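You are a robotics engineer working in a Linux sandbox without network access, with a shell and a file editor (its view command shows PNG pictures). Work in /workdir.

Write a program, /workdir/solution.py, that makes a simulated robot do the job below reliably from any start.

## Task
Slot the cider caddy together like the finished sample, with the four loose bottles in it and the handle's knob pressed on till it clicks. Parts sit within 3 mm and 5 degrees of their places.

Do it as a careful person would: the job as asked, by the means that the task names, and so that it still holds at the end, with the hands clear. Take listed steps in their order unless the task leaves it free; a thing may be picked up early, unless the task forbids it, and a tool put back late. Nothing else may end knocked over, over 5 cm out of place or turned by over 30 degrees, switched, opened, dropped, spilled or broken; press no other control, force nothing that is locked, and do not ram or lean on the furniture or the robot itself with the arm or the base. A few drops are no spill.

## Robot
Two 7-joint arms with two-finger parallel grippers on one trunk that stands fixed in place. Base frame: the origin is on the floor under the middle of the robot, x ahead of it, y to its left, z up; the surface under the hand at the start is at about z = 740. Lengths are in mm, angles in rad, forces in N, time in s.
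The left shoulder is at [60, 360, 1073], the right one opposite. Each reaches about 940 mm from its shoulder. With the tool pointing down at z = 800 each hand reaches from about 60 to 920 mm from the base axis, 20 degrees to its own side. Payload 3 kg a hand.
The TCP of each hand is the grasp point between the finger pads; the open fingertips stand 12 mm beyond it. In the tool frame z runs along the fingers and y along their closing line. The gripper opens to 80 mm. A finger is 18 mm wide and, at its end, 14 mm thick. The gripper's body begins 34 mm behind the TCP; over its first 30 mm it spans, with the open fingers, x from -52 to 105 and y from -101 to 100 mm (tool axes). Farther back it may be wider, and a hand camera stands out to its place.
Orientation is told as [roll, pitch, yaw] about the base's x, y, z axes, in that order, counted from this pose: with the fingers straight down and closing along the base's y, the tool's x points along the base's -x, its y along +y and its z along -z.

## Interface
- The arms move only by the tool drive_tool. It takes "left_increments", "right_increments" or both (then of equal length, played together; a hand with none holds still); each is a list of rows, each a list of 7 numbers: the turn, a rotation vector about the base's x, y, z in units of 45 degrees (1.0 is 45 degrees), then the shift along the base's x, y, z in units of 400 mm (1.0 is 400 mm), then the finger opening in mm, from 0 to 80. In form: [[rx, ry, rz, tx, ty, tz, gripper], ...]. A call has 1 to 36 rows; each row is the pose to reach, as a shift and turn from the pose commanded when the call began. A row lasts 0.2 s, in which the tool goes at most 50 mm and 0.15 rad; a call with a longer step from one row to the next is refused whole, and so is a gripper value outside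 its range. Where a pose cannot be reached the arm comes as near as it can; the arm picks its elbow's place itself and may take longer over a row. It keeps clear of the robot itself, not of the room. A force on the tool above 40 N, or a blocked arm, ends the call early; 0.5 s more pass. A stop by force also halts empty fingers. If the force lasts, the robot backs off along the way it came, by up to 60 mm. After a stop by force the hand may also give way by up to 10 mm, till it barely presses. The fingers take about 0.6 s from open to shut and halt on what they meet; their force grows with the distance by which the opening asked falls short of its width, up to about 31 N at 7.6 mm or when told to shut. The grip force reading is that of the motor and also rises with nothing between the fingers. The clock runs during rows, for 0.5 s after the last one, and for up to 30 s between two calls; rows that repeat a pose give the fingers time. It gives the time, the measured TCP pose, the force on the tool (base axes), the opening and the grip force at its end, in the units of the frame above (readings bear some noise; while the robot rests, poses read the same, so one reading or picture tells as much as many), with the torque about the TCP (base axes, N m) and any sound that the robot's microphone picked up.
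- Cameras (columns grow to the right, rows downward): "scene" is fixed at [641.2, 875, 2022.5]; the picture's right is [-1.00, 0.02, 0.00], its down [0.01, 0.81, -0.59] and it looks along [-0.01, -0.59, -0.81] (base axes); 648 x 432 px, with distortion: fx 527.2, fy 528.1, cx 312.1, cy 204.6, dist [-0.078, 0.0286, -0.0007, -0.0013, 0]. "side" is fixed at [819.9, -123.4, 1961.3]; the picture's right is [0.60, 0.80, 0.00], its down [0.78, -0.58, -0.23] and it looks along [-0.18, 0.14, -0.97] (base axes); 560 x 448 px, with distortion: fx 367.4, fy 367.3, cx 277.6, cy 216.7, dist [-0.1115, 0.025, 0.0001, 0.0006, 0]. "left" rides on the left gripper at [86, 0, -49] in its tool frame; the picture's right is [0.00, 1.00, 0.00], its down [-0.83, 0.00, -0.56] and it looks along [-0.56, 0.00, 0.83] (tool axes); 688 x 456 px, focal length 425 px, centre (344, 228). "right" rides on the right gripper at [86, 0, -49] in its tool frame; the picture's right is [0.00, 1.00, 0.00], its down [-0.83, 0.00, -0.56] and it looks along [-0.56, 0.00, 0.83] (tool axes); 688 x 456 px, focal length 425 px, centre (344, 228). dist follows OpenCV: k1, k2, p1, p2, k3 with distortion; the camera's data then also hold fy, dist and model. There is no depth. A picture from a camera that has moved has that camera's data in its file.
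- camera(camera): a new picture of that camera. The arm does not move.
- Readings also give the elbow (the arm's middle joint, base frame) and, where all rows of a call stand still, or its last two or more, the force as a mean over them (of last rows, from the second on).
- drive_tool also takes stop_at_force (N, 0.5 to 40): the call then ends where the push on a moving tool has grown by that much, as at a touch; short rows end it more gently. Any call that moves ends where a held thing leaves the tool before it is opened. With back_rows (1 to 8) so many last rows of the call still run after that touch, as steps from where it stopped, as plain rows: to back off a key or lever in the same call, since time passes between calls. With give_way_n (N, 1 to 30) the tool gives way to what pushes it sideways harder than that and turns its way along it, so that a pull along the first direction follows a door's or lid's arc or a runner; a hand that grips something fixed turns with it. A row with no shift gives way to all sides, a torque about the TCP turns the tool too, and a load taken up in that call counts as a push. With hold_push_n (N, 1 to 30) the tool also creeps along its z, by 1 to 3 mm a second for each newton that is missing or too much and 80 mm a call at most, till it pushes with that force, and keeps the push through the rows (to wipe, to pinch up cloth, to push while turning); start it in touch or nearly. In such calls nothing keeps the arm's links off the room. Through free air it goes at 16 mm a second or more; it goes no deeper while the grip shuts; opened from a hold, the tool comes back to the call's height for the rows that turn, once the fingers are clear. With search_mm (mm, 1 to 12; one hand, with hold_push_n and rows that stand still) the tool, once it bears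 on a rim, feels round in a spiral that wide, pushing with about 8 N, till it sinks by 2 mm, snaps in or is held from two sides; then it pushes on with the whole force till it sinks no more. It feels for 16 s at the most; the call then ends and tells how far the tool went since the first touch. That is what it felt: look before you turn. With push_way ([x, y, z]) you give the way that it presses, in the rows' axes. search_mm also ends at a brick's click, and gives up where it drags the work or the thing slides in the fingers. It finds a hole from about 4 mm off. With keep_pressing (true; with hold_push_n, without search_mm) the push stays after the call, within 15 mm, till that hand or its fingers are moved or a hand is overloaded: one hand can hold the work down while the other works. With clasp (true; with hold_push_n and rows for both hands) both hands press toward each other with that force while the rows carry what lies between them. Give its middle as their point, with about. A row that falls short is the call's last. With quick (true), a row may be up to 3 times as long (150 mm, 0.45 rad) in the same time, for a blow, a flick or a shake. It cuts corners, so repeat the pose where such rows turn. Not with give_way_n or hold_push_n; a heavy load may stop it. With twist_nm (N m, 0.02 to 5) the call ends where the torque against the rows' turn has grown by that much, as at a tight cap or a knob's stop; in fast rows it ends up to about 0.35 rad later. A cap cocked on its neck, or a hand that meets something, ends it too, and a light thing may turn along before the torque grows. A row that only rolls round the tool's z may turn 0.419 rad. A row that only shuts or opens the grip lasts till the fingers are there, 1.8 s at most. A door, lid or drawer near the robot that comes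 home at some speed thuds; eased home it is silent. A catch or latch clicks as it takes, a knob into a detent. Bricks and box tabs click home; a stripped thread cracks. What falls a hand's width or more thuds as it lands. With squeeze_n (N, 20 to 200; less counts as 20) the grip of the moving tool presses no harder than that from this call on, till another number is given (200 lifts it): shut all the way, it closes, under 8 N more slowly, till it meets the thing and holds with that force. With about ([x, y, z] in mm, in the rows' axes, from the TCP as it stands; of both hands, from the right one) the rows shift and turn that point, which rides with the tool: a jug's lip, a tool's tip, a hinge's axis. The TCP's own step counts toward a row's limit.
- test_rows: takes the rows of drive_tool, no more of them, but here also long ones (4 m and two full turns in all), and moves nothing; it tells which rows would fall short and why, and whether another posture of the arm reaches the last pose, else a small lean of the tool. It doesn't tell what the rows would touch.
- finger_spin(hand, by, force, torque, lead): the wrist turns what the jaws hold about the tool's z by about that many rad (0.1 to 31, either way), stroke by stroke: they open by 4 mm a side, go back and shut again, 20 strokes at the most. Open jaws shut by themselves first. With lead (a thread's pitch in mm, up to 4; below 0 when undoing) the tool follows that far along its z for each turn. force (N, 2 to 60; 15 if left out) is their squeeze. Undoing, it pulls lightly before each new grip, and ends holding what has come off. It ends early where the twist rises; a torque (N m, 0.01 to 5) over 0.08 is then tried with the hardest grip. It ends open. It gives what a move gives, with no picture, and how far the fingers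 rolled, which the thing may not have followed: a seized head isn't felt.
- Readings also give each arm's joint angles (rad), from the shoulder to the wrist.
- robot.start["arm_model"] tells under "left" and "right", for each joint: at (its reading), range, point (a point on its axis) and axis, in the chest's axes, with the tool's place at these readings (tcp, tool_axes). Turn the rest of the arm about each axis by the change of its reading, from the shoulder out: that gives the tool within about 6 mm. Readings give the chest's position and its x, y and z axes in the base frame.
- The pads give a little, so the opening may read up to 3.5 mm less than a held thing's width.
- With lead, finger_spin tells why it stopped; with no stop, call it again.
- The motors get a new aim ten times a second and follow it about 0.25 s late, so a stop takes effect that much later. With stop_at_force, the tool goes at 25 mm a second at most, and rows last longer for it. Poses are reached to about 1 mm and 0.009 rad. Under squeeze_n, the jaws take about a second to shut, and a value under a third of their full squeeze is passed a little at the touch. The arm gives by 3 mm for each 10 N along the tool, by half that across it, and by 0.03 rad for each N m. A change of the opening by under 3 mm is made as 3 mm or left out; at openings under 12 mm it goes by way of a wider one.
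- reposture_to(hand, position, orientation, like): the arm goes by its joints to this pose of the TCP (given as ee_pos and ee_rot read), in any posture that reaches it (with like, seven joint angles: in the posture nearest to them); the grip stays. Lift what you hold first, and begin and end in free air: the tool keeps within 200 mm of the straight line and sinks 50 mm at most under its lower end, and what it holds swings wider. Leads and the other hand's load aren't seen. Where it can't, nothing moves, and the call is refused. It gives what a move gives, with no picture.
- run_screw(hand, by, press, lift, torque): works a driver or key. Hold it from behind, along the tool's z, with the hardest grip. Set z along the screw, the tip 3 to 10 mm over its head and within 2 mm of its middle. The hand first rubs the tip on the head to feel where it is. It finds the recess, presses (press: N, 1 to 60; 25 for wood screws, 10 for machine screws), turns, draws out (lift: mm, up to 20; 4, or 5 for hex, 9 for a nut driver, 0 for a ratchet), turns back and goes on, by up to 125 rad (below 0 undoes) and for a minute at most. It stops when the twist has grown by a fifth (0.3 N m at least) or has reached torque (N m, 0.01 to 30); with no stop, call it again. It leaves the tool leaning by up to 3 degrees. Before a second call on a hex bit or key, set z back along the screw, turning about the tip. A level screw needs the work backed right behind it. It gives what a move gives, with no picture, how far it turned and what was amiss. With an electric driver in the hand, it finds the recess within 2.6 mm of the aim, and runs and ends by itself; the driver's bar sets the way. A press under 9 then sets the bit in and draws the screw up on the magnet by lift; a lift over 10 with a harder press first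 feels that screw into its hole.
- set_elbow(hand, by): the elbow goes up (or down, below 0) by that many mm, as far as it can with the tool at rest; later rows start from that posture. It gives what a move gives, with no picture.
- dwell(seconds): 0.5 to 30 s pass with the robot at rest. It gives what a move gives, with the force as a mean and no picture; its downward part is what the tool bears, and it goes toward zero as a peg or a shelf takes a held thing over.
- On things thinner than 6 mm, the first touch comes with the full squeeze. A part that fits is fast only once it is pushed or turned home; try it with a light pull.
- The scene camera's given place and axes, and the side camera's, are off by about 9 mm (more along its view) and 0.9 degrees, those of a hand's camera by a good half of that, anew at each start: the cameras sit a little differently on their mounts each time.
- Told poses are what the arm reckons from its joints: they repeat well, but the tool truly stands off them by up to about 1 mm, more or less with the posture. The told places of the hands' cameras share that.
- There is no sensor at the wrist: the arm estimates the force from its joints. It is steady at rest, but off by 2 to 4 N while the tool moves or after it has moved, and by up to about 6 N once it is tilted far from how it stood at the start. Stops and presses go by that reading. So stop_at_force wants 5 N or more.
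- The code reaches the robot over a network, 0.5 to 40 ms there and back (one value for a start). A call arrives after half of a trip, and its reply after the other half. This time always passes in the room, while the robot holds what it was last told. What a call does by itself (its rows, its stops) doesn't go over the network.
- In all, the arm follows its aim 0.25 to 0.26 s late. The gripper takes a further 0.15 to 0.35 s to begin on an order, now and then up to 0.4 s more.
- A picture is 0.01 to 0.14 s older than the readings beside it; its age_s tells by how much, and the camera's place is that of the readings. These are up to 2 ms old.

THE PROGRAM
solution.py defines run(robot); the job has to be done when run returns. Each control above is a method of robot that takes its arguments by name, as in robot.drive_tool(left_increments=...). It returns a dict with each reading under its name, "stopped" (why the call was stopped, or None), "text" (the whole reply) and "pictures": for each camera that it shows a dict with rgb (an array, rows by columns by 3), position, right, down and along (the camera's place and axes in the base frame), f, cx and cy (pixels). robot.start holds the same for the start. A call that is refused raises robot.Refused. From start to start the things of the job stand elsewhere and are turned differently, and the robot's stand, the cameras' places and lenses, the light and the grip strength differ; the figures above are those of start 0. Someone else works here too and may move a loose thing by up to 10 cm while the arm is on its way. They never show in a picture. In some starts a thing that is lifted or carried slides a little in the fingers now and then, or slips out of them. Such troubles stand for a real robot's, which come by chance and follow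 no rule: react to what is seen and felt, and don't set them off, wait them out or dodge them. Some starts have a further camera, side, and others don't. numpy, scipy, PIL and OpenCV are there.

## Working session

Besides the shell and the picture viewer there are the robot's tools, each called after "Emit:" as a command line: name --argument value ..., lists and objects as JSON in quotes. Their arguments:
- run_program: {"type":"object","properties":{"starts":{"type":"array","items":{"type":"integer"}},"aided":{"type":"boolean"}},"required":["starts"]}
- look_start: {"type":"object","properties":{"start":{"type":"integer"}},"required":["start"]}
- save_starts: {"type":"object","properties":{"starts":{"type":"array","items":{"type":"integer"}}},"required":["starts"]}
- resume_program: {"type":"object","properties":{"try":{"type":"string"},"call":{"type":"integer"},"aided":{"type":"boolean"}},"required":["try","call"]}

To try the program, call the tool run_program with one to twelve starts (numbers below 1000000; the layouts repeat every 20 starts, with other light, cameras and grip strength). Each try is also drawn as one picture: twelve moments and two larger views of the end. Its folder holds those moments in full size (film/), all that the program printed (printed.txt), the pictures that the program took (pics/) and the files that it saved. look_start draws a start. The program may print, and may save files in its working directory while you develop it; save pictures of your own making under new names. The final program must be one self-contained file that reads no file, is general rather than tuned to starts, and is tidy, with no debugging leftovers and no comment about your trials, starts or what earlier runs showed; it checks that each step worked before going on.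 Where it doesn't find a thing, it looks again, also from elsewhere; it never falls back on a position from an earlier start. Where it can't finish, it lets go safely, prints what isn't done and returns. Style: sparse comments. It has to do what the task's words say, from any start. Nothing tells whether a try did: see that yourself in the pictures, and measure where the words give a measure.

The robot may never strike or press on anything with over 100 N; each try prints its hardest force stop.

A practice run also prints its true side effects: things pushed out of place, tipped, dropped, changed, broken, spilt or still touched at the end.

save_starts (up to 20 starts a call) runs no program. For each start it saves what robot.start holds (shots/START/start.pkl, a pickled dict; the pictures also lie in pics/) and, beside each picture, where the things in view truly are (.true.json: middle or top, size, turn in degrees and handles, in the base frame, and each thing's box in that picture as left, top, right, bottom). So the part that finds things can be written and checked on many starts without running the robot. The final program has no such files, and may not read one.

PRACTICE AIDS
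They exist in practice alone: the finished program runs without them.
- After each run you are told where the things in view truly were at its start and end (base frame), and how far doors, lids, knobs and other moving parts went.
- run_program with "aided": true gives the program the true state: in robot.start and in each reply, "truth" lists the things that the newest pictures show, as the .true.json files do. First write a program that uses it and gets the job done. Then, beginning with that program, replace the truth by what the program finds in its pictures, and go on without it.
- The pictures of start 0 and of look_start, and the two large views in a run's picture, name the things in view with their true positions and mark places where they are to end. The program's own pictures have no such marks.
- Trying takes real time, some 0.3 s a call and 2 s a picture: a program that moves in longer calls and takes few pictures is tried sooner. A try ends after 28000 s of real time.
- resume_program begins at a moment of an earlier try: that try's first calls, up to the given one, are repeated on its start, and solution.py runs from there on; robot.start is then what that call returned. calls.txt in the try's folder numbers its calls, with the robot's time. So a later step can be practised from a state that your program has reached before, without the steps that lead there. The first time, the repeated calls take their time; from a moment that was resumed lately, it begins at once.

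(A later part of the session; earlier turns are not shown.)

```bash
cd /workdir && cat src/e_arm.py src/f_bench.py
```

```text
# ---------------------------------------------------------------- arms

class Trouble(Exception):
    """A step did not go as planned."""


class NoWay(Trouble):
    """An arm cannot get there; nothing has moved."""


class Lost(Trouble):
    """A thing is not where it was thought to be."""

    def __init__(self, thing, what="is not where it was"):
        super().__init__(f"the {thing.name} {what}")
        self.thing = thing


def hand_pose(p, yaw=0.0, pitch=0.0, pad=0.0):
    """Fingers down at p, turned by yaw and then tipped so that they point ahead by pitch."""
    return at(*p, yaw) @ spin(Y, -pitch) @ pose(R=DOWN) @ at(z=-pad)


def viewpoint(target, yaw, elevation, distance):
    T = hand_pose((0, 0, 0), yaw, 55.8 - elevation)
    return shifted(T, np.asarray(target) - apply(T @ LENS, Z * distance))


def yaw_of(T):
    """The turn about the vertical, apart from any lean."""
    R = T[:3, :3] @ DOWN
    return np.degrees(np.arctan2(R[1, 0] - R[0, 1], R[0, 0] + R[1, 1]))


def between(a, b, limit=40.0):
    """The gap between two things, looked at no farther than limit."""
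    if norm(a.middle - b.middle) - a.shape.radius - b.shape.radius > limit:
        return limit
    for one, other in ((a, b), (b, a)):
        points = apply(inv(other.T) @ one.T, one.shape.hull)
        points = points[np.all((points > other.shape.low - limit) & (points < other.shape.high + limit), 1)]
        if len(points):
            limit = min(limit, other.shape.distance(points).min())
        if limit <= 0:
            break
    return limit


class Chain:
    """An arm's kinematics; the robot leans toward the posture EASY, each joint by its WEIGHT."""
    EASY, WEIGHT = np.array([-0.6, 0, 0, 2.0, -0.4, 1.4, 0.15]), np.array([1.4, 0, 1.7, 0.3, 1.1, 0.3, 0.8])
    BALLS = np.array([90, 90, 80, 68, 62, 62, 62, 54, 56])

    def __init__(self, model, chest, sign):
        self.sign = sign
        self.zero, self.range = np.array(model["at"]), np.array(model["range"])
        self.points, self.axes = apply(chest, model["point"]), unit(np.array(model["axis"]) @ chest[:3, :3].T)
        self.tool = chest @ pose(model["tcp"], np.array(model["tool_axes"]).T)
        self.shoulder = self.points[0]
        self.K = np.array([np.cross(np.eye(3), axis) for axis in self.axes])

    def forward(self, q):
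        R, t = np.tile(np.eye(3), (len(q), 1, 1)), np.zeros((len(q), 3))
        points, axes = [], []
        for K, point, axis, angle in zip(self.K, self.points, self.axes, (q - self.zero).T):
            points.append(R @ point + t)
            axes.append(R @ axis)
            R = R @ (np.eye(3) + np.sin(angle)[:, None, None] * K + (1 - np.cos(angle))[:, None, None] * (K @ K))
            t = points[-1] - R @ point
        return R @ self.tool[:3, :3], R @ self.tool[:3, 3] + t, np.stack(points, 1), np.stack(axes, 1)

    def bearing(self, T):
        wrist = apply(T, -207 * Z) - self.shoulder
        return np.degrees(np.arctan2(wrist[1], wrist[0]))

    def twist(self, T):
        """The hand's yaw, counted so that it stays within the last joint's range."""
        middle = self.bearing(T) - 45 * self.sign
        return middle + wrap(yaw_of(T) - middle)

    def solve(self, poses):
        """Elbow-up joint angles for each pose, and how awkward they are (inf: out of reach)."""
        poses = np.array(poses)
        q = np.array([[-self.sign * rad(self.bearing(T)), 0.3, 0, 1.8, 0, 1.0, self.sign * rad(self.twist(T) - self.bearing(T))]
                      for T in poses])
        for pull in [1e-3] * 18 + [0] * 2:
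            R, p, points, axes = self.forward(q)
            error = np.c_[(poses[:, :3, 3] - p) / 300, Rotation.from_matrix(poses[:, :3, :3] @ R.transpose(0, 2, 1)).as_rotvec()]
            J = np.concatenate([np.cross(axes, p[:, None] - points) / 300, axes], 2)
            H = J @ J.transpose(0, 2, 1) + np.diag(self.WEIGHT + 0.7) * 1e-3
            b = J @ error[..., None] - (pull * self.WEIGHT * (q - self.EASY))[..., None]
            step = np.linalg.solve(H, b)[..., 0]
            q += step * np.minimum(1, 0.5 / np.maximum(np.abs(step).max(1, keepdims=True), 1e-9))
            q[:, 3] = np.maximum(q[:, 3], 0.6)
        spare = np.minimum(q - self.range[:, 0], self.range[:, 1] - q).min(1)
        awkward = 2 * ramp(spare, 0.7, 0.1) + 2 * ramp(q[:, 3], 1.3, 0.8) + 2 * ramp(q[:, 5], 0.45, 0) + ramp(np.abs(q[:, 4]), 1.2, 2.4)
        return q, np.where((norm(error, axis=1) < 0.01) & (spare > 0.1) & (q[:, 3] > 0.78), awkward, np.inf)

    def links(self, q):
        """Centres of the BALLS that cover the forearm, its side plate and the wrist."""
        R, p, points, axes = (part[0] for part in self.forward(q[None]))
        forearm = np.linspace(points[3], points[4], 6)
        return np.r_[forearm, [points[4] + 76 * axes[5], forearm[3:5].mean(0) + 72 * axes[5], p - 225 * R[:, 2]]]


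class Arm:
    def __init__(self, robot, side, things):
        self.robot, self.side, self.things = robot, side, things
        self.sign = 1 if side == "left" else -1
        start = robot.start
        self.chain = Chain(start["arm_model"][side], pose(start["chest position"], np.array(start["chest axes"]).T), self.sign)
        self.mount, self.other = Mount(), None
        self.held = self.hold = self.grasp = None
        self.opening = 80.0
        self.read(start)
        self.aim = self.T
        self.home = hand_pose((290, 610 * self.sign, 1130))

    def read(self, reply):
        if self.side + "_ee_pos" in reply:
            self.T = pose(reply[self.side + "_ee_pos"], Rotation.from_euler("xyz", reply[self.side + "_ee_rot"]).as_matrix() @ DOWN)
            self.force, self.width = np.array(reply[self.side + "_force"]), reply[self.side + "_width"]
            self.q = np.array(reply[self.side + "_joint angles"])
            if self.held:
                self.held.T = self.T @ self.hold

    def call(self, control, **arguments):
        try:
            reply = getattr(self.robot, control)(**arguments)
        except self.robot.Refused as refusal:
            raise Trouble(f"the robot refused a move: {refusal}")
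        for arm in (self, self.other):
            arm.read(reply)
        for arm in (self, self.other):
            if arm.held and (arm.width < arm.grasp.width - 6 or f"({arm.side} hand): the held thing left" in reply["text"]):
                thing, arm.held = arm.held, None
                self.aim, self.other.aim = self.T, self.other.T
                raise Lost(thing, "slipped out of the fingers")
        return reply

    def rows(self, poses):
        rows, last = [], np.zeros(3)
        for T in poses:
            v = turn_of(T[:3, :3] @ self.aim[:3, :3].T)
            last = min(v, v - 2 * np.pi * unit(v), key=lambda w: norm(w - last))
            rows.append([*(last / (np.pi / 4)).tolist(), *((T - self.aim)[:3, 3] / 400).tolist(), float(self.opening)])
        return rows

    def drive(self, poses, **options):
        """Plays poses as rows; returns the last reply."""
        while True:
            count = next((k for k, T in enumerate(poses[:36]) if gap(self.aim, T)[1] > 150), 36)
            reply = self.call("drive_tool", **{self.side + "_increments": self.rows(poses[:count])}, **options)
            self.aim, poses = trued(poses[:count][-1]), poses[count:]
            if reply["stopped"] or gap(self.aim, self.T)[0] > 12:
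                self.aim, poses = self.T, []
            if not poses:
                return reply

    def drive_both(self, mine, theirs):
        goals = {self: mine, self.other: theirs}
        reply = self.call("drive_tool", **{arm.side + "_increments": arm.rows([T] * 3) for arm, T in goals.items()})
        for arm, T in goals.items():
            arm.aim = arm.T if reply["stopped"] else T
        return reply

    def line(self, A, B, mm, degrees):
        """Poses from A to B; the hand turns the way that its last joint allows."""
        yaws = [self.chain.twist(T) for T in (A, B)]
        if abs(wrap(yaws[1] - yaws[0])) < 20:
            yaws[1] = yaws[0] + wrap(yaws[1] - yaws[0])
        a, b = (pose(T[:3, 3], turn(-Z * rad(yaw)) @ T[:3, :3]) for T, yaw in zip((A, B), yaws))
        count = int(max(gap(a, b)[0] / mm, (gap(a, b)[1] + abs(yaws[1] - yaws[0])) / degrees)) + 1
        shares = np.arange(1, count + 1) / count
        steps = [blend(a, b, s) for s in shares]
        return [pose(T[:3, 3], turn(Z * rad(np.interp(s, (0, 1), yaws))) @ T[:3, :3]) for T, s in zip(steps, shares)]

    def paced(self, waypoints, speed):
        """Rows through the waypoints at speed (mm a row), easing in and out of each."""
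        picks = []
        for A, B in zip((self.aim, *waypoints), waypoints):
            fine, k, stride = self.line(A, B, speed / 8, min(speed / 5, 8.0) / 8), -1, 0
            while k < len(fine) - 1:
                stride = max(1, min(8, stride + 2, (len(fine) - k) // 2))
                k += stride
                picks.append(fine[k])
        return picks

    def move(self, *waypoints, speed=36.0, opening=None):
        self.opening = self.opening if opening is None else opening
        reply = self.drive(self.paced(waypoints, speed))
        off = gap(self.T, waypoints[-1])
        if reply["stopped"] or off[0] > 4 or off[1] > 2:
            self.aim = self.T
            raise Trouble(f"the {self.side} arm was stopped: {reply['stopped'] or 'out of reach'}")
        self.aim = blend(self.aim, self.T, 0.25)

    def settle(self, T):
        self.move(T, speed=12)
        for _ in range(2):
            shift, degrees = gap(self.T, T)
            if shift < 0.5 and degrees < 0.3:
                break
            self.drive([pose(self.aim[:3, 3] + (T - self.T)[:3, 3], T[:3, :3] @ self.T[:3, :3].T @ self.aim[:3, :3])])

    def feel(self, by, force=6.0, speed=4.0):
        """Goes straight on till something pushes back; returns whether it did."""
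        count = int(norm(by) / speed) + 1
        return bool(self.drive([shifted(self.aim, by * k / count) for k in range(1, count + 1)], stop_at_force=force)["stopped"])

    def grip(self, opening):
        self.opening = opening
        self.drive([self.aim] * 2)

    def take(self, thing, hold, grasp):
        self.held, self.hold, self.grasp = thing, trued(hold), grasp
        thing.T = self.T @ hold

    def release(self):
        self.held = None
        self.grip(self.grasp.release)

    def snap(self):
        picture = self.robot.camera(camera=self.side)["pictures"][self.side]
        return View(picture, self.T, self.mount, fingers(BLIND, self.T, self.width) + self.other.body()[:3])

    def body(self, T=None, width=None, load=None):
        """The hand, and what it holds (load: shape and its pose in the tool frame), as things."""
        T, width = self.T if T is None else T, self.width if width is None else width
        if load is None and self.held:
            load = self.held.shape, self.hold
        return [Thing(PALM, T)] + fingers(FINGER, T, width) + ([Thing(load[0], T @ load[1])] if load else [])

    def room(self, T, things, width=None, load=None, q=None, limit=30.0):
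        """The least gap between the arm at T and the things or the table."""
        for part in self.body(T, width, load):
            limit = min(limit, part.lowest - TABLE)
            for thing in things:
                limit = between(part, thing, limit)
                if limit <= 0:
                    return limit
        if q is not None:
            balls = self.chain.links(q)
            near = [t for t in things if (norm(balls - t.middle, axis=1) - Chain.BALLS).min() < t.shape.radius + limit]
            limit = min(limit, *((gaps - Chain.BALLS).min() for gaps in [balls[:, 2] - TABLE] + [t.distance(balls) for t in near]))
        return limit

    def apart(self, T, q, width=None, load=None, their=None):
        """The least gap between the arm at T and the other arm, as it stands or at their (pose, joint angles)."""
        their_T, their_q = their or (self.other.T, self.other.q)
        mine, theirs = self.body(T, width, load), self.other.body(their_T)
        my_balls, their_balls = self.chain.links(q), self.other.chain.links(their_q)
        gaps = [(norm(my_balls[:, None] - their_balls, axis=2) - Chain.BALLS[:, None] - Chain.BALLS).min()]
        gaps += [(part.distance(balls) - Chain.BALLS).min() for parts, balls in ((mine, their_balls), (theirs, my_balls)) for part in parts]
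        return min(gaps + [between(a, b, 60) for a in mine for b in theirs])

    def obstacles(self, but=()):
        return [t for t in self.things if t not in (self.held, self.other.held, *but)]

    def reaches(self, poses):
        """Asks the robot whether the arm can follow these poses from where it stands."""
        picks = np.unique(np.linspace(0, len(poses) - 1, 30).round().astype(int))
        try:
            reply = self.robot.test_rows(**{self.side + "_increments": self.rows([poses[k] for k in picks])})
        except self.robot.Refused:
            return True
        return "fall short" not in reply["text"]

    def stepping_stones(self, goal):
        """Poses by way of which the hand may get from where it is to the goal."""
        stones, heights = [], (820, 860, 900, 940, 980, 1020, 1060, 1120, 1190)[0 if self.held else 2:]
        for end in (self.T, goal):
            inward = unit((self.chain.shoulder - end[:3, 3]) * [1, 1, 0])
            for T in (end, end @ at(z=-70)):
                stones += [T] + [shifted(T, Z * (z - T[2, 3])) for z in heights if z > T[2, 3] + 20]
            stones += [hand_pose(end[:3, 3] * [1, 1, 0] + inward * by + Z * z, self.chain.twist(end)) for by in (0, 120) for z in heights[::-2]]
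        for share, x, z in itertools.product((0.25, 0.75), (420, 600), heights[::-2]):
            y, yaw = (1 - share) * np.array([self.T[1, 3], self.chain.twist(self.T)]) + share * np.array([goal[1, 3], self.chain.twist(goal)])
            stones.append(hand_pose((x, y, z), yaw))
        return [T for T in stones if T is not self.T and T is not goal]

    def route(self, goal, width, narrow):
        """Waypoints to the goal; narrow (mm) is how far from its ends the way may stay as tight as they are."""
        things = self.obstacles()
        nodes = [self.T, goal] + self.stepping_stones(goal)
        q, awkward = self.chain.solve(nodes)
        ends = [(T, self.room(T, things, width, q=joints), self.apart(T, joints, width)) for T, joints in zip(nodes[:2], q)]

        def clear(T, joints):
            extra = [0.11 * max(0, np.dot(gap(T, end), (1, 2.5)) - narrow) - 2 for end, _, _ in ends]
            room, apart = (min(wish, *(end[k] + e for end, e in zip(ends, extra))) for k, wish in ((1, 22), (2, 45)))
            return self.room(T, things, width, q=joints, limit=room + 1) >= room and self.apart(T, joints, width) >= apart

        def passable(A, B):
            path = self.line(A, B, 18, 7)
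            q, awkward = self.chain.solve(path)
            return np.isfinite(awkward[2 * (A is self.T):]).all() and all(clear(path[k], q[k]) for k in np.argsort([T[2, 3] for T in path]))

        if not np.isfinite(awkward[1]):
            return None
        nodes = nodes[:2] + [T for T, joints, a in zip(nodes[2:], q[2:], awkward[2:]) if np.isfinite(a) and clear(T, joints)]
        points, yaws = np.array([T[:3, 3] for T in nodes]), np.array([self.chain.twist(T) for T in nodes])
        leans = np.array([turn(-Z * rad(yaw)) @ T[:3, 2] for T, yaw in zip(nodes, yaws)])
        lowest = np.array([min(part.lowest for part in self.body(T, width)) for T in nodes]) - TABLE
        ways = points[:, None] - points
        cost = 60 + norm(ways, axis=2) + np.abs(yaws[:, None] - yaws) + 250 * norm(leans[:, None] - leans, axis=2)
        if self.held:
            cost *= 1 + (lowest[:, None] + lowest) / 200
        else:
            cost += 4 * norm(ways[..., :2], axis=2) * (np.minimum(lowest[:, None], lowest) < 145)
        checked, refusals = set(), 0
        for _ in range(200):
            previous, chain = dijkstra(cost, indices=0, return_predecessors=True)[1], [1]
            while chain[0] > 0:
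                chain.insert(0, previous[chain[0]])
            if chain[0] < 0:
                break
            legs = list(zip(chain, chain[1:]))
            for leg in legs:
                if leg not in checked and not passable(nodes[leg[0]], nodes[leg[1]]):
                    cost[leg] = np.inf
                    break
                checked.add(leg)
            else:
                if self.reaches([T for i, j in legs for T in self.line(nodes[i], nodes[j], 18, 7)]):
                    return [nodes[k] for k in chain[1:]]
                cost[max(legs, key=lambda leg: cost[leg])] = np.inf
                refusals += 1
                if refusals > 5:
                    break

    def strayed(self):
        return np.abs(self.q - self.chain.solve([self.T])[0][0]).max() > 0.7

    def raise_elbow(self):
        self.call("set_elbow", hand=self.side, by=150)
        self.aim = self.T

    def travel(self, goal, opening=None):
        """Goes to a pose in free air by a clear way."""
        width = self.width if self.held or opening is None else max(self.width, opening)
        remedies = [self.raise_elbow] + [self.park] * (goal is not self.home)
        while not (route := self.route(goal, width, 0) or self.route(goal, width, 110)):
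            if not (remedies and self.strayed()):
                raise NoWay(f"no clear way for the {self.side} arm")
            remedies.pop(0)()
        self.move(*route, speed=30 if self.held else 44, opening=opening)

    def park(self):
        if gap(self.T, self.home)[0] > 10:
            self.travel(self.home)
        if self.strayed():
            with suppress(Trouble):
                self.call("reposture_to", hand=self.side, position=self.home[:3, 3].tolist(), orientation=[0.0, 0.0, 0.0],
                          like=self.chain.solve([self.home])[0][0].tolist())
            self.aim = self.T


# ---------------------------------------------------------------- the table and what stands on it

ASSEMBLED = (
    [(FLOOR, at())] + [(END, at(s * END_X, 0, 0, 90)) for s in (1, -1)] + [(RAIL, at(0, s * RAIL_Y, RAIL_Z)) for s in (1, -1)]
    + [(LOWER, at(z=BOARD_TOP)), (UPPER, at(z=BOARD_TOP, yaw=90))] + [(PEG, at(s * PEG_X, 0, 3, 90)) for s in (1, -1)]
    + [(BOTTLE, at(s * CELL, t * CELL, BOARD_TOP)) for s in (1, -1) for t in (1, -1)]
    + [(HANDLE, at(END_X + 22, 0, HOLE_Z) @ spin(Y, -90)), (KNOB, at(-END_X - 6.1, 0, HOLE_Z) @ spin(Y, -90))])
STOPS = [((560, 450), 0, 75, 480), ((660, 430), 60, 58, 500), ((820, 470), 0, 55, 520), ((760, 430), -70, 62, 500),
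         ((900, 220), -25, 62, 470), ((820, 60), -15, 55, 520), ((560, 60), 0, 75, 480), ((620, 0), -90, 55, 500),
         ((500, 250), -165, 66, 480)]
MORE_STOPS = [((520, 480), 110, 65, 470), ((640, 560), 30, 70, 470), ((880, 420), 15, 70, 430), ((760, 250), 0, 80, 450),
              ((540, 250), -60, 70, 460)]
FIXED = spread(0.01, 0.01)
SLACK = spread(0.5, 0.05)


def racked(divider):
    return [(RACK, at()), (divider, at(0, -55, 8)), (RAIL, at(z=8)), (END, at(0, 55, 8))]


def merit(quality, things):
    """The share of these things' outlines that was found; thin evidence counts for less."""
    return sum(quality[t][0] * quality[t][1] for t in things) / (sum(quality[t][1] for t in things) + 12)


class Bench:
    def __init__(self, robot):
        self.things = []
        self.arms = self.left, self.right = Arm(robot, "left", self.things), Arm(robot, "right", self.things)
        self.left.other, self.right.other = self.right, self.left
        self.sample, self.outline = [], None

    def loose(self, shape):
        return [t for t in self.things if t.shape is shape and t not in self.sample]

    def tour(self, stops):
        views = []
        for arm in self.arms:
            arm.other.park()
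            for (x, y), yaw, elevation, distance in stops:
                try:
                    arm.travel(viewpoint((x, y * arm.sign, TABLE), yaw * arm.sign, elevation, distance), 80)
                except NoWay:
                    continue
                views.append(arm.snap())
            arm.park()
        return views

    def best_match(self, templates, views, area=ROOM, count=3, but=()):
        """Searches for the templates; returns (merit, things) of the likeliest place."""
        known = [t for t in self.things if t not in but]
        places = [(score, template, T) for template in templates for score, T in search(template, views, known, area, count)]
        places.sort(key=lambda place: -place[0])
        best = 0.0, 0.0, []
        for score, template, T in places[:count]:
            if score < places[0][0] - 0.2:
                break
            for yaw in (0, 90) if template.parts[0][0] is PEG else (0,):
                things = [Thing(shape, T @ at(yaw=yaw) @ local) for shape, local in template.parts]
                seen = [t for t in things if len(things) < 5 or t.shape in (END, RAIL)]
                quality = fit({t: template.play for t in seen}, views, known + things, (12, 7, 4, 2), [(things, T, RESTING)])
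                if not any(a.shape is b.shape and norm(a.middle - b.middle) < 20 for a in things for b in known):
                    best = max(best, (merit(quality, seen) + score, merit(quality, seen), things), key=lambda b: b[0])
        return best[1:]

    def calibrate(self, views, reaches):
        things = [t for shape in (FLOOR, END, RAIL, HOLDER) for t in self.loose(shape)]
        free = {t: RESTING if t.shape in (FLOOR, HOLDER) else spread(3, 2, 0.5) for t in things}
        return fit(free, views, self.things, reaches, mounts=[arm.mount for arm in self.arms], slack={v: SLACK for v in views})

    def survey(self):
        """Finds every part, and learns from them how the two cameras sit."""
        for arm in self.arms:
            arm.move(shifted(arm.T, Z * max(0, 1100 - arm.T[2, 3])))
        views = self.tour(STOPS)
        spare = [MORE_STOPS]
        places = search(Template([(FLOOR, at())], lowest=20), views, [])
        self.things += [Thing(FLOOR, T) for _, T in places[:1]]
        if not self.things or merit(self.calibrate(views, (18, 12, 8, 5, 3, 2)), self.things) < 0.5:
            raise Trouble("the caddy's floor was not found")
        self.sample = self.best_match([Template(ASSEMBLED, lowest=40)], views)[1]
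        self.things += self.sample
        wanted = [("rack", [Template(racked(divider), 360, 16, spread(1, 1.5, 0.3))]) for divider in (LOWER, UPPER)]
        wanted += [("peg holder", [Template([(HOLDER, at())], lowest=12)]),
                   ("handle", [Template([(REST, at()), (HANDLE, at(93.5, 0, 24) @ spin(Y, -90))], 360, 18, spread(2, 1, 2))])]
        wanted += [(shape.name, [standing(shape)]) for shape in (BOTTLE,) * 4 + (PEG, PEG, KNOB)]
        for name, templates in wanted:
            share, things = self.best_match(templates, views)
            if share < 0.4 and spare:
                views += self.tour(spare.pop())
                share, things = self.best_match(templates, views)
            if share < 0.3:
                raise Trouble(f"a {name} was not found")
            self.things += things
        self.sort_dividers(views)
        self.outline = table_outline(views, self.things)
        for arm in self.arms:
            close = []
            for _ in range(3):
                close.append(self.glance(arm, self.loose(FLOOR), 230, unlike=close))
            views += close
            arm.park()
        self.calibrate(views, (4, 2, 2))

    def sort_dividers(self, views):
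        """Tells the two dividers apart by where their slots open."""
        pair = self.loose(LOWER) + self.loose(UPPER)
        shares = []
        for divider in pair:
            trials = [Thing(shape, divider.T) for shape in (LOWER, UPPER)]
            others = [t for t in self.things if t is not divider]
            lower, upper = (fit({t: spread(1, 1)}, views, others, (2,))[t][0] for t in trials)
            shares.append(lower - upper)
        for divider, shape in zip(pair if shares[0] > shares[1] else pair[::-1], (LOWER, UPPER)):
            divider.shape = shape

    def outlooks(self, arm, focus, distance, facing=None, unlike=(), keep_off=()):
        """Tool poses from which this arm's camera shows the things in focus well, the best first."""
        points = np.concatenate([apply(t.T, t.shape.hull[::max(1, len(t.shape.hull) // 24)]) for t in focus])
        target = (points.min(0) + points.max(0)) / 2
        poses = [viewpoint(target, yaw, elevation, distance * farther)
                 for yaw in range(-180, 180, 20) for elevation in (32, 46, 60, 76) for farther in (1, 1.3, 1.7)]
        q, cost = arm.chain.solve(poses)
        for k, T in enumerate(poses):
            eye = T @ LENS
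            cost[k] += 1.5 * (norm(eye[:3, 3] - target) / distance - 1) + gap(arm.T, T)[0] / 1000 + abs(arm.chain.twist(T) - arm.chain.twist(arm.T)) / 300
            cost[k] += sum(4 * ramp(eye[:3, 2] @ view.T[:3, 2], 0.4, 1) for view in unlike)
            cost[k] += 0 if facing is None else 2.5 * (1 - abs(eye[:3, 2] @ facing))
        things = [t for t in self.things if t is not arm.held]
        others = [t for t in things if t not in focus] + arm.other.body()[:3]
        good = []
        for k in np.argsort(cost)[:np.isfinite(cost).sum()]:
            if len(good) > 2 and cost[k] > sorted(good)[2][0]:
                break
            eye = Eye(poses[k], arm.mount, fingers(BLIND, poses[k], 80))
            seen = np.mean(eye.inside(eye.project(points), 10) & (eye.first(points, others + eye.hands, 3) < 0))
            if len(good) > 2 and cost[k] + 6 * (1 - seen) > sorted(good)[2][0]:
                continue
            if (seen > 0.3 and arm.room(poses[k], things, 80, q=q[k], limit=36) > 35 and arm.apart(poses[k], q[k], 80) > 50
                    and all(arm.apart(poses[k], q[k], 80, their=state) > 50 for state in keep_off)):
                good.append((cost[k] + 6 * (1 - seen), k))
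        return [poses[k] for _, k in sorted(good)]

    def approach(self, arm, focus, distance, **wishes):
        for T in self.outlooks(arm, focus, distance, **wishes):
            try:
                return arm.travel(T, 80)
            except NoWay:
                continue
        raise NoWay(f"the {arm.side} camera cannot get a view of the {focus[0].name}")

    def glance(self, arm, focus, distance, **wishes):
        self.approach(arm, focus, distance, **wishes)
        return arm.snap()
```

```bash
cd /workdir && cat hooks.py; echo ------; cat mock.py 2>/dev/null | head -220; echo -----; cat t.py; cat sum.sh; cat p.py; cat er.py; cat mkres.py; ls
```

```text
import pickle as _pk, time as _time, traceback as _tb
class _Log:
    def __init__(s,r): s._r=r; s.start=r.start; s.Refused=r.Refused; s.log=[('start',{},s._slim(r.start))]; s.pics=0
    def _slim(s,o): return {k:(v if k!='pictures' else {c:{a:b for a,b in p.items() if a!='rgb'} for c,p in v.items()}) for k,v in o.items()}
    def __getattr__(s,n):
        def f(**k):
            try: o=getattr(s._r,n)(**k)
            except s.Refused as e:
                s.log.append((n,dict(k,why=str(e)),None)); raise
            s.log.append((n,k,s._slim(o)))
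            if n=='camera': s.pics+=1
            elif n!='test_rows':
                ex=[(x+' '+str(o[x]))[:150] for x in o if not x.startswith(('left_','right_','chest')) and 'joints allow' not in x and x not in('stopped','text','time_s','truth','pictures','arm_model') and 'changed by as much' not in str(o[x])]
                if ex: note('  REPLY',len(s.log)-1,ex)
            return o
        return f
_SH={s.name:s for s in (FLOOR,END,RAIL,PEG,RACK,REST,LOWER,UPPER,HOLDER,KNOB,HANDLE,BOTTLE)}
def dump(b,tag):
    r=b.left.robot;ix=lambda t:None if t is None else b.things.index(t)
    _pk.dump(([(t.name,t.T) for t in b.things],{a.side:a.mount.T for a in b.arms},b.outline),open(tag+'.pkl','wb'))
    _pk.dump(dict(calls=len(r.log)-1+_BASE[0],start={k:r.start[k] for k in('arm_model','chest position','chest axes')},site=b.site,laid=b.laid,inspected=b.inspected,
        slide=[(ix(t),T) for t,T in b.to_slide.items()],seats=[ix(s.thing) for s in b.seats],sample=[ix(t) for t in b.sample],
        arms=[(a.aim,a.opening,a.T,a.width,a.q) for a in b.arms]),open(tag+'.meta','wb'))
_BASE=[0]
def restore(robot,state):
    (th,ms,ol),meta=state;_BASE[0]=meta['calls']
    robot.start={**meta['start'],**{k:v for k,v in robot.start.items() if k!='arm_model'}}
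    for h in('left','right'): robot.start.setdefault(h+'_ee_pos',[0,0,0]);robot.start.setdefault(h+'_ee_rot',[0,0,0]);robot.start.setdefault(h+'_force',[0,0,0]);robot.start.setdefault(h+'_width',0);robot.start.setdefault(h+'_joint angles',[0]*7)
    b=Job(robot);b.things+=[Thing(_SH[n],np.array(T)) for n,T in th];b.outline=np.array(ol,np.float32);b.sample=[b.things[k] for k in meta['sample']]
    for a,(aim,op,T,w,q) in zip(b.arms,meta['arms']): a.mount.T=np.array(ms[a.side]);a.opening=op;a.aim=np.array(aim);a.T=np.array(T);a.width=w;a.q=np.array(q)
    b.floor=b.things[0];b.site=None if meta['site'] is None else np.array(meta['site']);b.laid=meta['laid'];b.inspected=meta['inspected']
    b.to_slide={b.things[k]:np.array(T) for k,T in meta['slide']}
    for s,k in zip(b.seats,meta['seats']): s.thing=None if k is None else b.things[k]
    return b
_advance=Job.advance;_STEP=[0]
def _adv(b):
    r=b.left.robot;_STEP[0]+=1
    if not (b.left.held or b.right.held): dump(b,'s%02d'%_STEP[0])
    note('--- step',_STEP[0],'call',len(r.log)-1+_BASE[0],'pic',r.pics,'cpu',round(_time.process_time()))
    return _advance(b)
Job.advance=_adv
_init=Trouble.__init__
def _tinit(s,*a):
    Exception.__init__(s,*a);note('  raise',*a,[f.name for f in _tb.extract_stack()[-7:-1]])
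Trouble.__init__=_tinit
_run=run
def run(robot):
    r=_Log(robot);NOTE_FILE[0]=open('notes.txt','w')
    try: _run(r)
    except Exception: print(_tb.format_exc()[-900:])
    finally: _pk.dump(r.log,open('log.pkl','wb'))
------
from dev import *
import traceback
class Mock:
    class Refused(Exception): pass
    def __init__(s,st):
        s.start=pickle.load(open(f'/workdir/shots/{st}/start.pkl','rb'));s.o={k:v for k,v in s.start.items() if k.startswith(('left','right'))};s.n=0;s.t=0;s.cmd={}
    def setT(s,h,T):
        s.o[h+'_ee_pos']=T[:3,3].copy();s.o[h+'_ee_rot']=Rotation.from_matrix(T[:3,:3]@DOWN).as_euler('xyz')
        s.o[h+'_joint angles']=getattr(s.job,h).chain.solve([T])[0][0]
    def drive_tool(s,**k):
        s.n+=1
        for h in('left','right'):
            r=k.get(h+'_increments')
            if r:
                a=getattr(s.job,h);s.t+=len(r)*.2+.5;r=r[-1];T=pose(a.aim[:3,3]+np.array(r[3:6])*400,turn(np.array(r[:3])*np.pi/4)@a.aim[:3,:3]);s.setT(h,T)
                s.o[h+'_width']=r[6] if r[6]>0 else s.job.want*(a.held is not None or a.width>0 and a.opening==0 and np.abs(r[:6]).max()<1e-6)
        return dict(s.o,stopped=None,text='',heard='snap')
    def test_rows(s,**k): s.n+=1;return {'text':''}
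    def set_elbow(s,**k): return dict(s.o,stopped=None,text='')
    def reposture_to(s,**k): return dict(s.o,stopped=None,text='')
class MJob(Job):
    def spot_check(s,thing,views): return 0,0
    def watch(s,*a,**k): return {t:(1,100) for t in s.things}
    def take_hold(s,plan): s.want=plan.grasp.width-1;return super().take_hold(plan)
    def sits(s,seat): return True
def mjob(st):
    r=Mock(st);j=MJob(r);r.job=j
    th,_,ol=pickle.load(open(f'/workdir/worlds/{st}.pkl','rb'))
    j.things+=[Thing(SH[n],T) for n,T in th];j.outline=ol;j.sample=j.things[1:16]
    for a in j.arms:
        r.setT(a.side,a.home);a.read(r.o);a.aim=a.T;a.snap=(lambda a:lambda:Eye(a.T,a.mount,[]))(a)
    return j,r
def top(j,extra=(),S=.8):
    im=np.full((int(800*S),int(1400*S),3),255,np.uint8)
    px=lambda p:np.round(np.c_[(700-p[:,1])*S,(1150-p[:,0])*S]).astype(np.int32)
    cv2.polylines(im,[px(j.outline)],True,(0,0,0))
    ps=[(patch,t.shape.solids[0].colour) for t in j.things for patch in np.split(apply(t.T,t.shape.corners),t.shape.cuts)]
    for p,c in sorted(ps,key=lambda x:x[0][:,2].max()): cv2.fillPoly(im,[px(p)],PAL[min(c,5)].tolist())
    for p in extra:
        for q in px(p): cv2.circle(im,tuple(q.tolist()),1,(255,0,255),-1)
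    return im
def why(e,n=3):
    tb=e.__traceback__
    while tb.tb_next: tb=tb.tb_next
    L=tb.tb_frame.f_locals
    if 'goal' not in L or not isinstance(L['self'],Arm): return
    a=L['self'];goal=L['goal'];print(a.T[:3,3],a.T[:3,2],goal[:3,3],goal[:3,2],a.chain.twist(a.T),a.chain.twist(goal))
    R=list(a.routes(goal))
    for route in [R[1],R[len(R)//2],R[-3]][:n]:
        path=[a.T]
        for T in route: path+=a.line(path[-1],T,18,7)
        q,aw=a.chain.solve(path);print([T[:3,3].round() for T in route],''.join('.' if np.isfinite(x) else 'X' for x in aw))
        print(' '.join('%d'%a.room(T,a.obstacles(),L['width'],q=qq) for T,qq in zip(path,q)))
        print('apart',min(a.apart(T,qq,L['width']) for T,qq in zip(path,q)))
def endjob(run,st,tag='end'):
    import shutil
    th,_,ol=pickle.load(open(f'/workdir/runs/{run:03d}_start{st}/{tag}.pkl','rb'))
    j,r=mjob(st%20);del j.things[:];j.things+=[Thing(SH[n],T) for n,T in th];j.outline=ol;j.sample=j.things[1:16]
    j.floor=j.things[0];j.site=j.floor.T
    for s in j.seats:
        for t in j.loose(s.shape):
            if norm(t.middle-apply(j.floor.T@s.T,s.shape.middle))<6: s.thing=t;break
    return j,r
_mv=Arm.move
def _move(s,*w,**k):
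    if s.held and len(w) and k.get('speed')==30: HI.append(int(max(Thing(s.held.shape,T@s.hold).lowest for T in w)-TABLE))
    return _mv(s,*w,**k)
HI=[];Arm.move=_move
-----
from mock import *
for s in map(int,sys.argv[1:]):
    j,r=mjob(s);t0=time.time()
    print('=====',s)
    try: j.build()
    except (Trouble,Stuck) as e: print("FAIL",e,[f.name for f in traceback.extract_tb(e.__traceback__)])
    print('cpu %.0f'%(time.time()-t0),HI,'calls',r.n,'t %.0f'%r.t)
    HI.clear();cv2.imwrite(f'v/m{s}.png',top(j))
grep -v -E "^(backed|centre|TROUBLE|/tmp|  reply|grip|touch|pushed|placed|no touch|press|inspect|click|site cost|watch|spot)" | awk '/^fill/{printf "%s:%s:%s ",substr($2,1,3),substr($3=="divider"?$4:$3,1,1),($3=="divider"?$5:$4);next}/^shift/{printf "[>%s %s %.1f] ",$2,substr($(NF-1),1,1),$NF;next}/^no watcher/{printf "(nw) ";next}/^=====/{printf "\n#%s ",$2;next}{print}' | cut -c1-420
import re
def sub(f,a,b,n=1):
    s=open(f).read()
    assert s.count(a)>=1,(f,a)
    assert n==0 or s.count(a)==n,(f,a,s.count(a))
    open(f,'w').write(s.replace(a,b))
def cut(f,a,b,new):
    s=open(f).read();i=s.index(a);j=s.index(b,i) if b else len(s)
    open(f,'w').write(s[:i]+new+s[j:])
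G='/workdir/src/g_plan.py';H='/workdir/src/h_job.py';E_='/workdir/src/e_arm.py';F='/workdir/src/f_bench.py';D='/workdir/src/d_search.py';C='/workdir/src/c_vision.py';B='/workdir/src/b_parts.py';A='/workdir/src/a_geometry.py'
def run(robot):
    job = restore(robot,STATE)
    try:
        job.build()
    except (Trouble, Stuck) as reason:
        print(f"Cannot go on: {reason}.")
    job.withdraw()
    job.report()
import sys,pickle,glob,os,numpy as np
run,st,tag,exp=int(sys.argv[1]),int(sys.argv[2]),sys.argv[3],sys.argv[4]
d=f'/workdir/runs/{run:03d}_start{st}/'
w=pickle.load(open(d+tag+'.pkl','rb'))
if os.path.exists(d+tag+'.meta'): meta=pickle.load(open(d+tag+'.meta','rb'))
else:
    log=pickle.load(open(d+'log.pkl','rb'));meta=dict(calls=len(log)-1,start={k:log[0][2][k] for k in('arm_model','chest position','chest axes')})
def plain(x):
    if isinstance(x,dict): return {k:plain(v) for k,v in x.items()}
    if isinstance(x,(list,tuple)): return [plain(v) for v in x]
    return x.tolist() if hasattr(x,'tolist') else x
src=''.join(open(f).read() for f in sorted(glob.glob('/workdir/src/*.py')))
open('/workdir/solution.py','w').write(src+'\nSTATE='+repr(plain((w,meta)))+'\n'+open(exp).read()+open('/workdir/hooks.py').read())
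print('call',meta['calls'])
bexp.sh
dev.py
e1.py
e2.py
ek.py
er.py
ev.py
exp.py
exp_base.py
hooks.py
lab.pkl
lay.py
mkres.py
mkworlds.py
mock.py
mont.py
p.py
pics
q.py
rect.py
res.pkl
runs
shots
solution.py
src
src_019
start0
sum.sh
t.py
t1.py
t2.py
t2b.py
t2c.py
t3.py
t4.py
t5.py
t6.py
t7.py
t8.py
t9.py
tc.py
td.py
te.py
tl.py
tq.py
tq2.py
tr.py
v
worlds
worlds.txt
```

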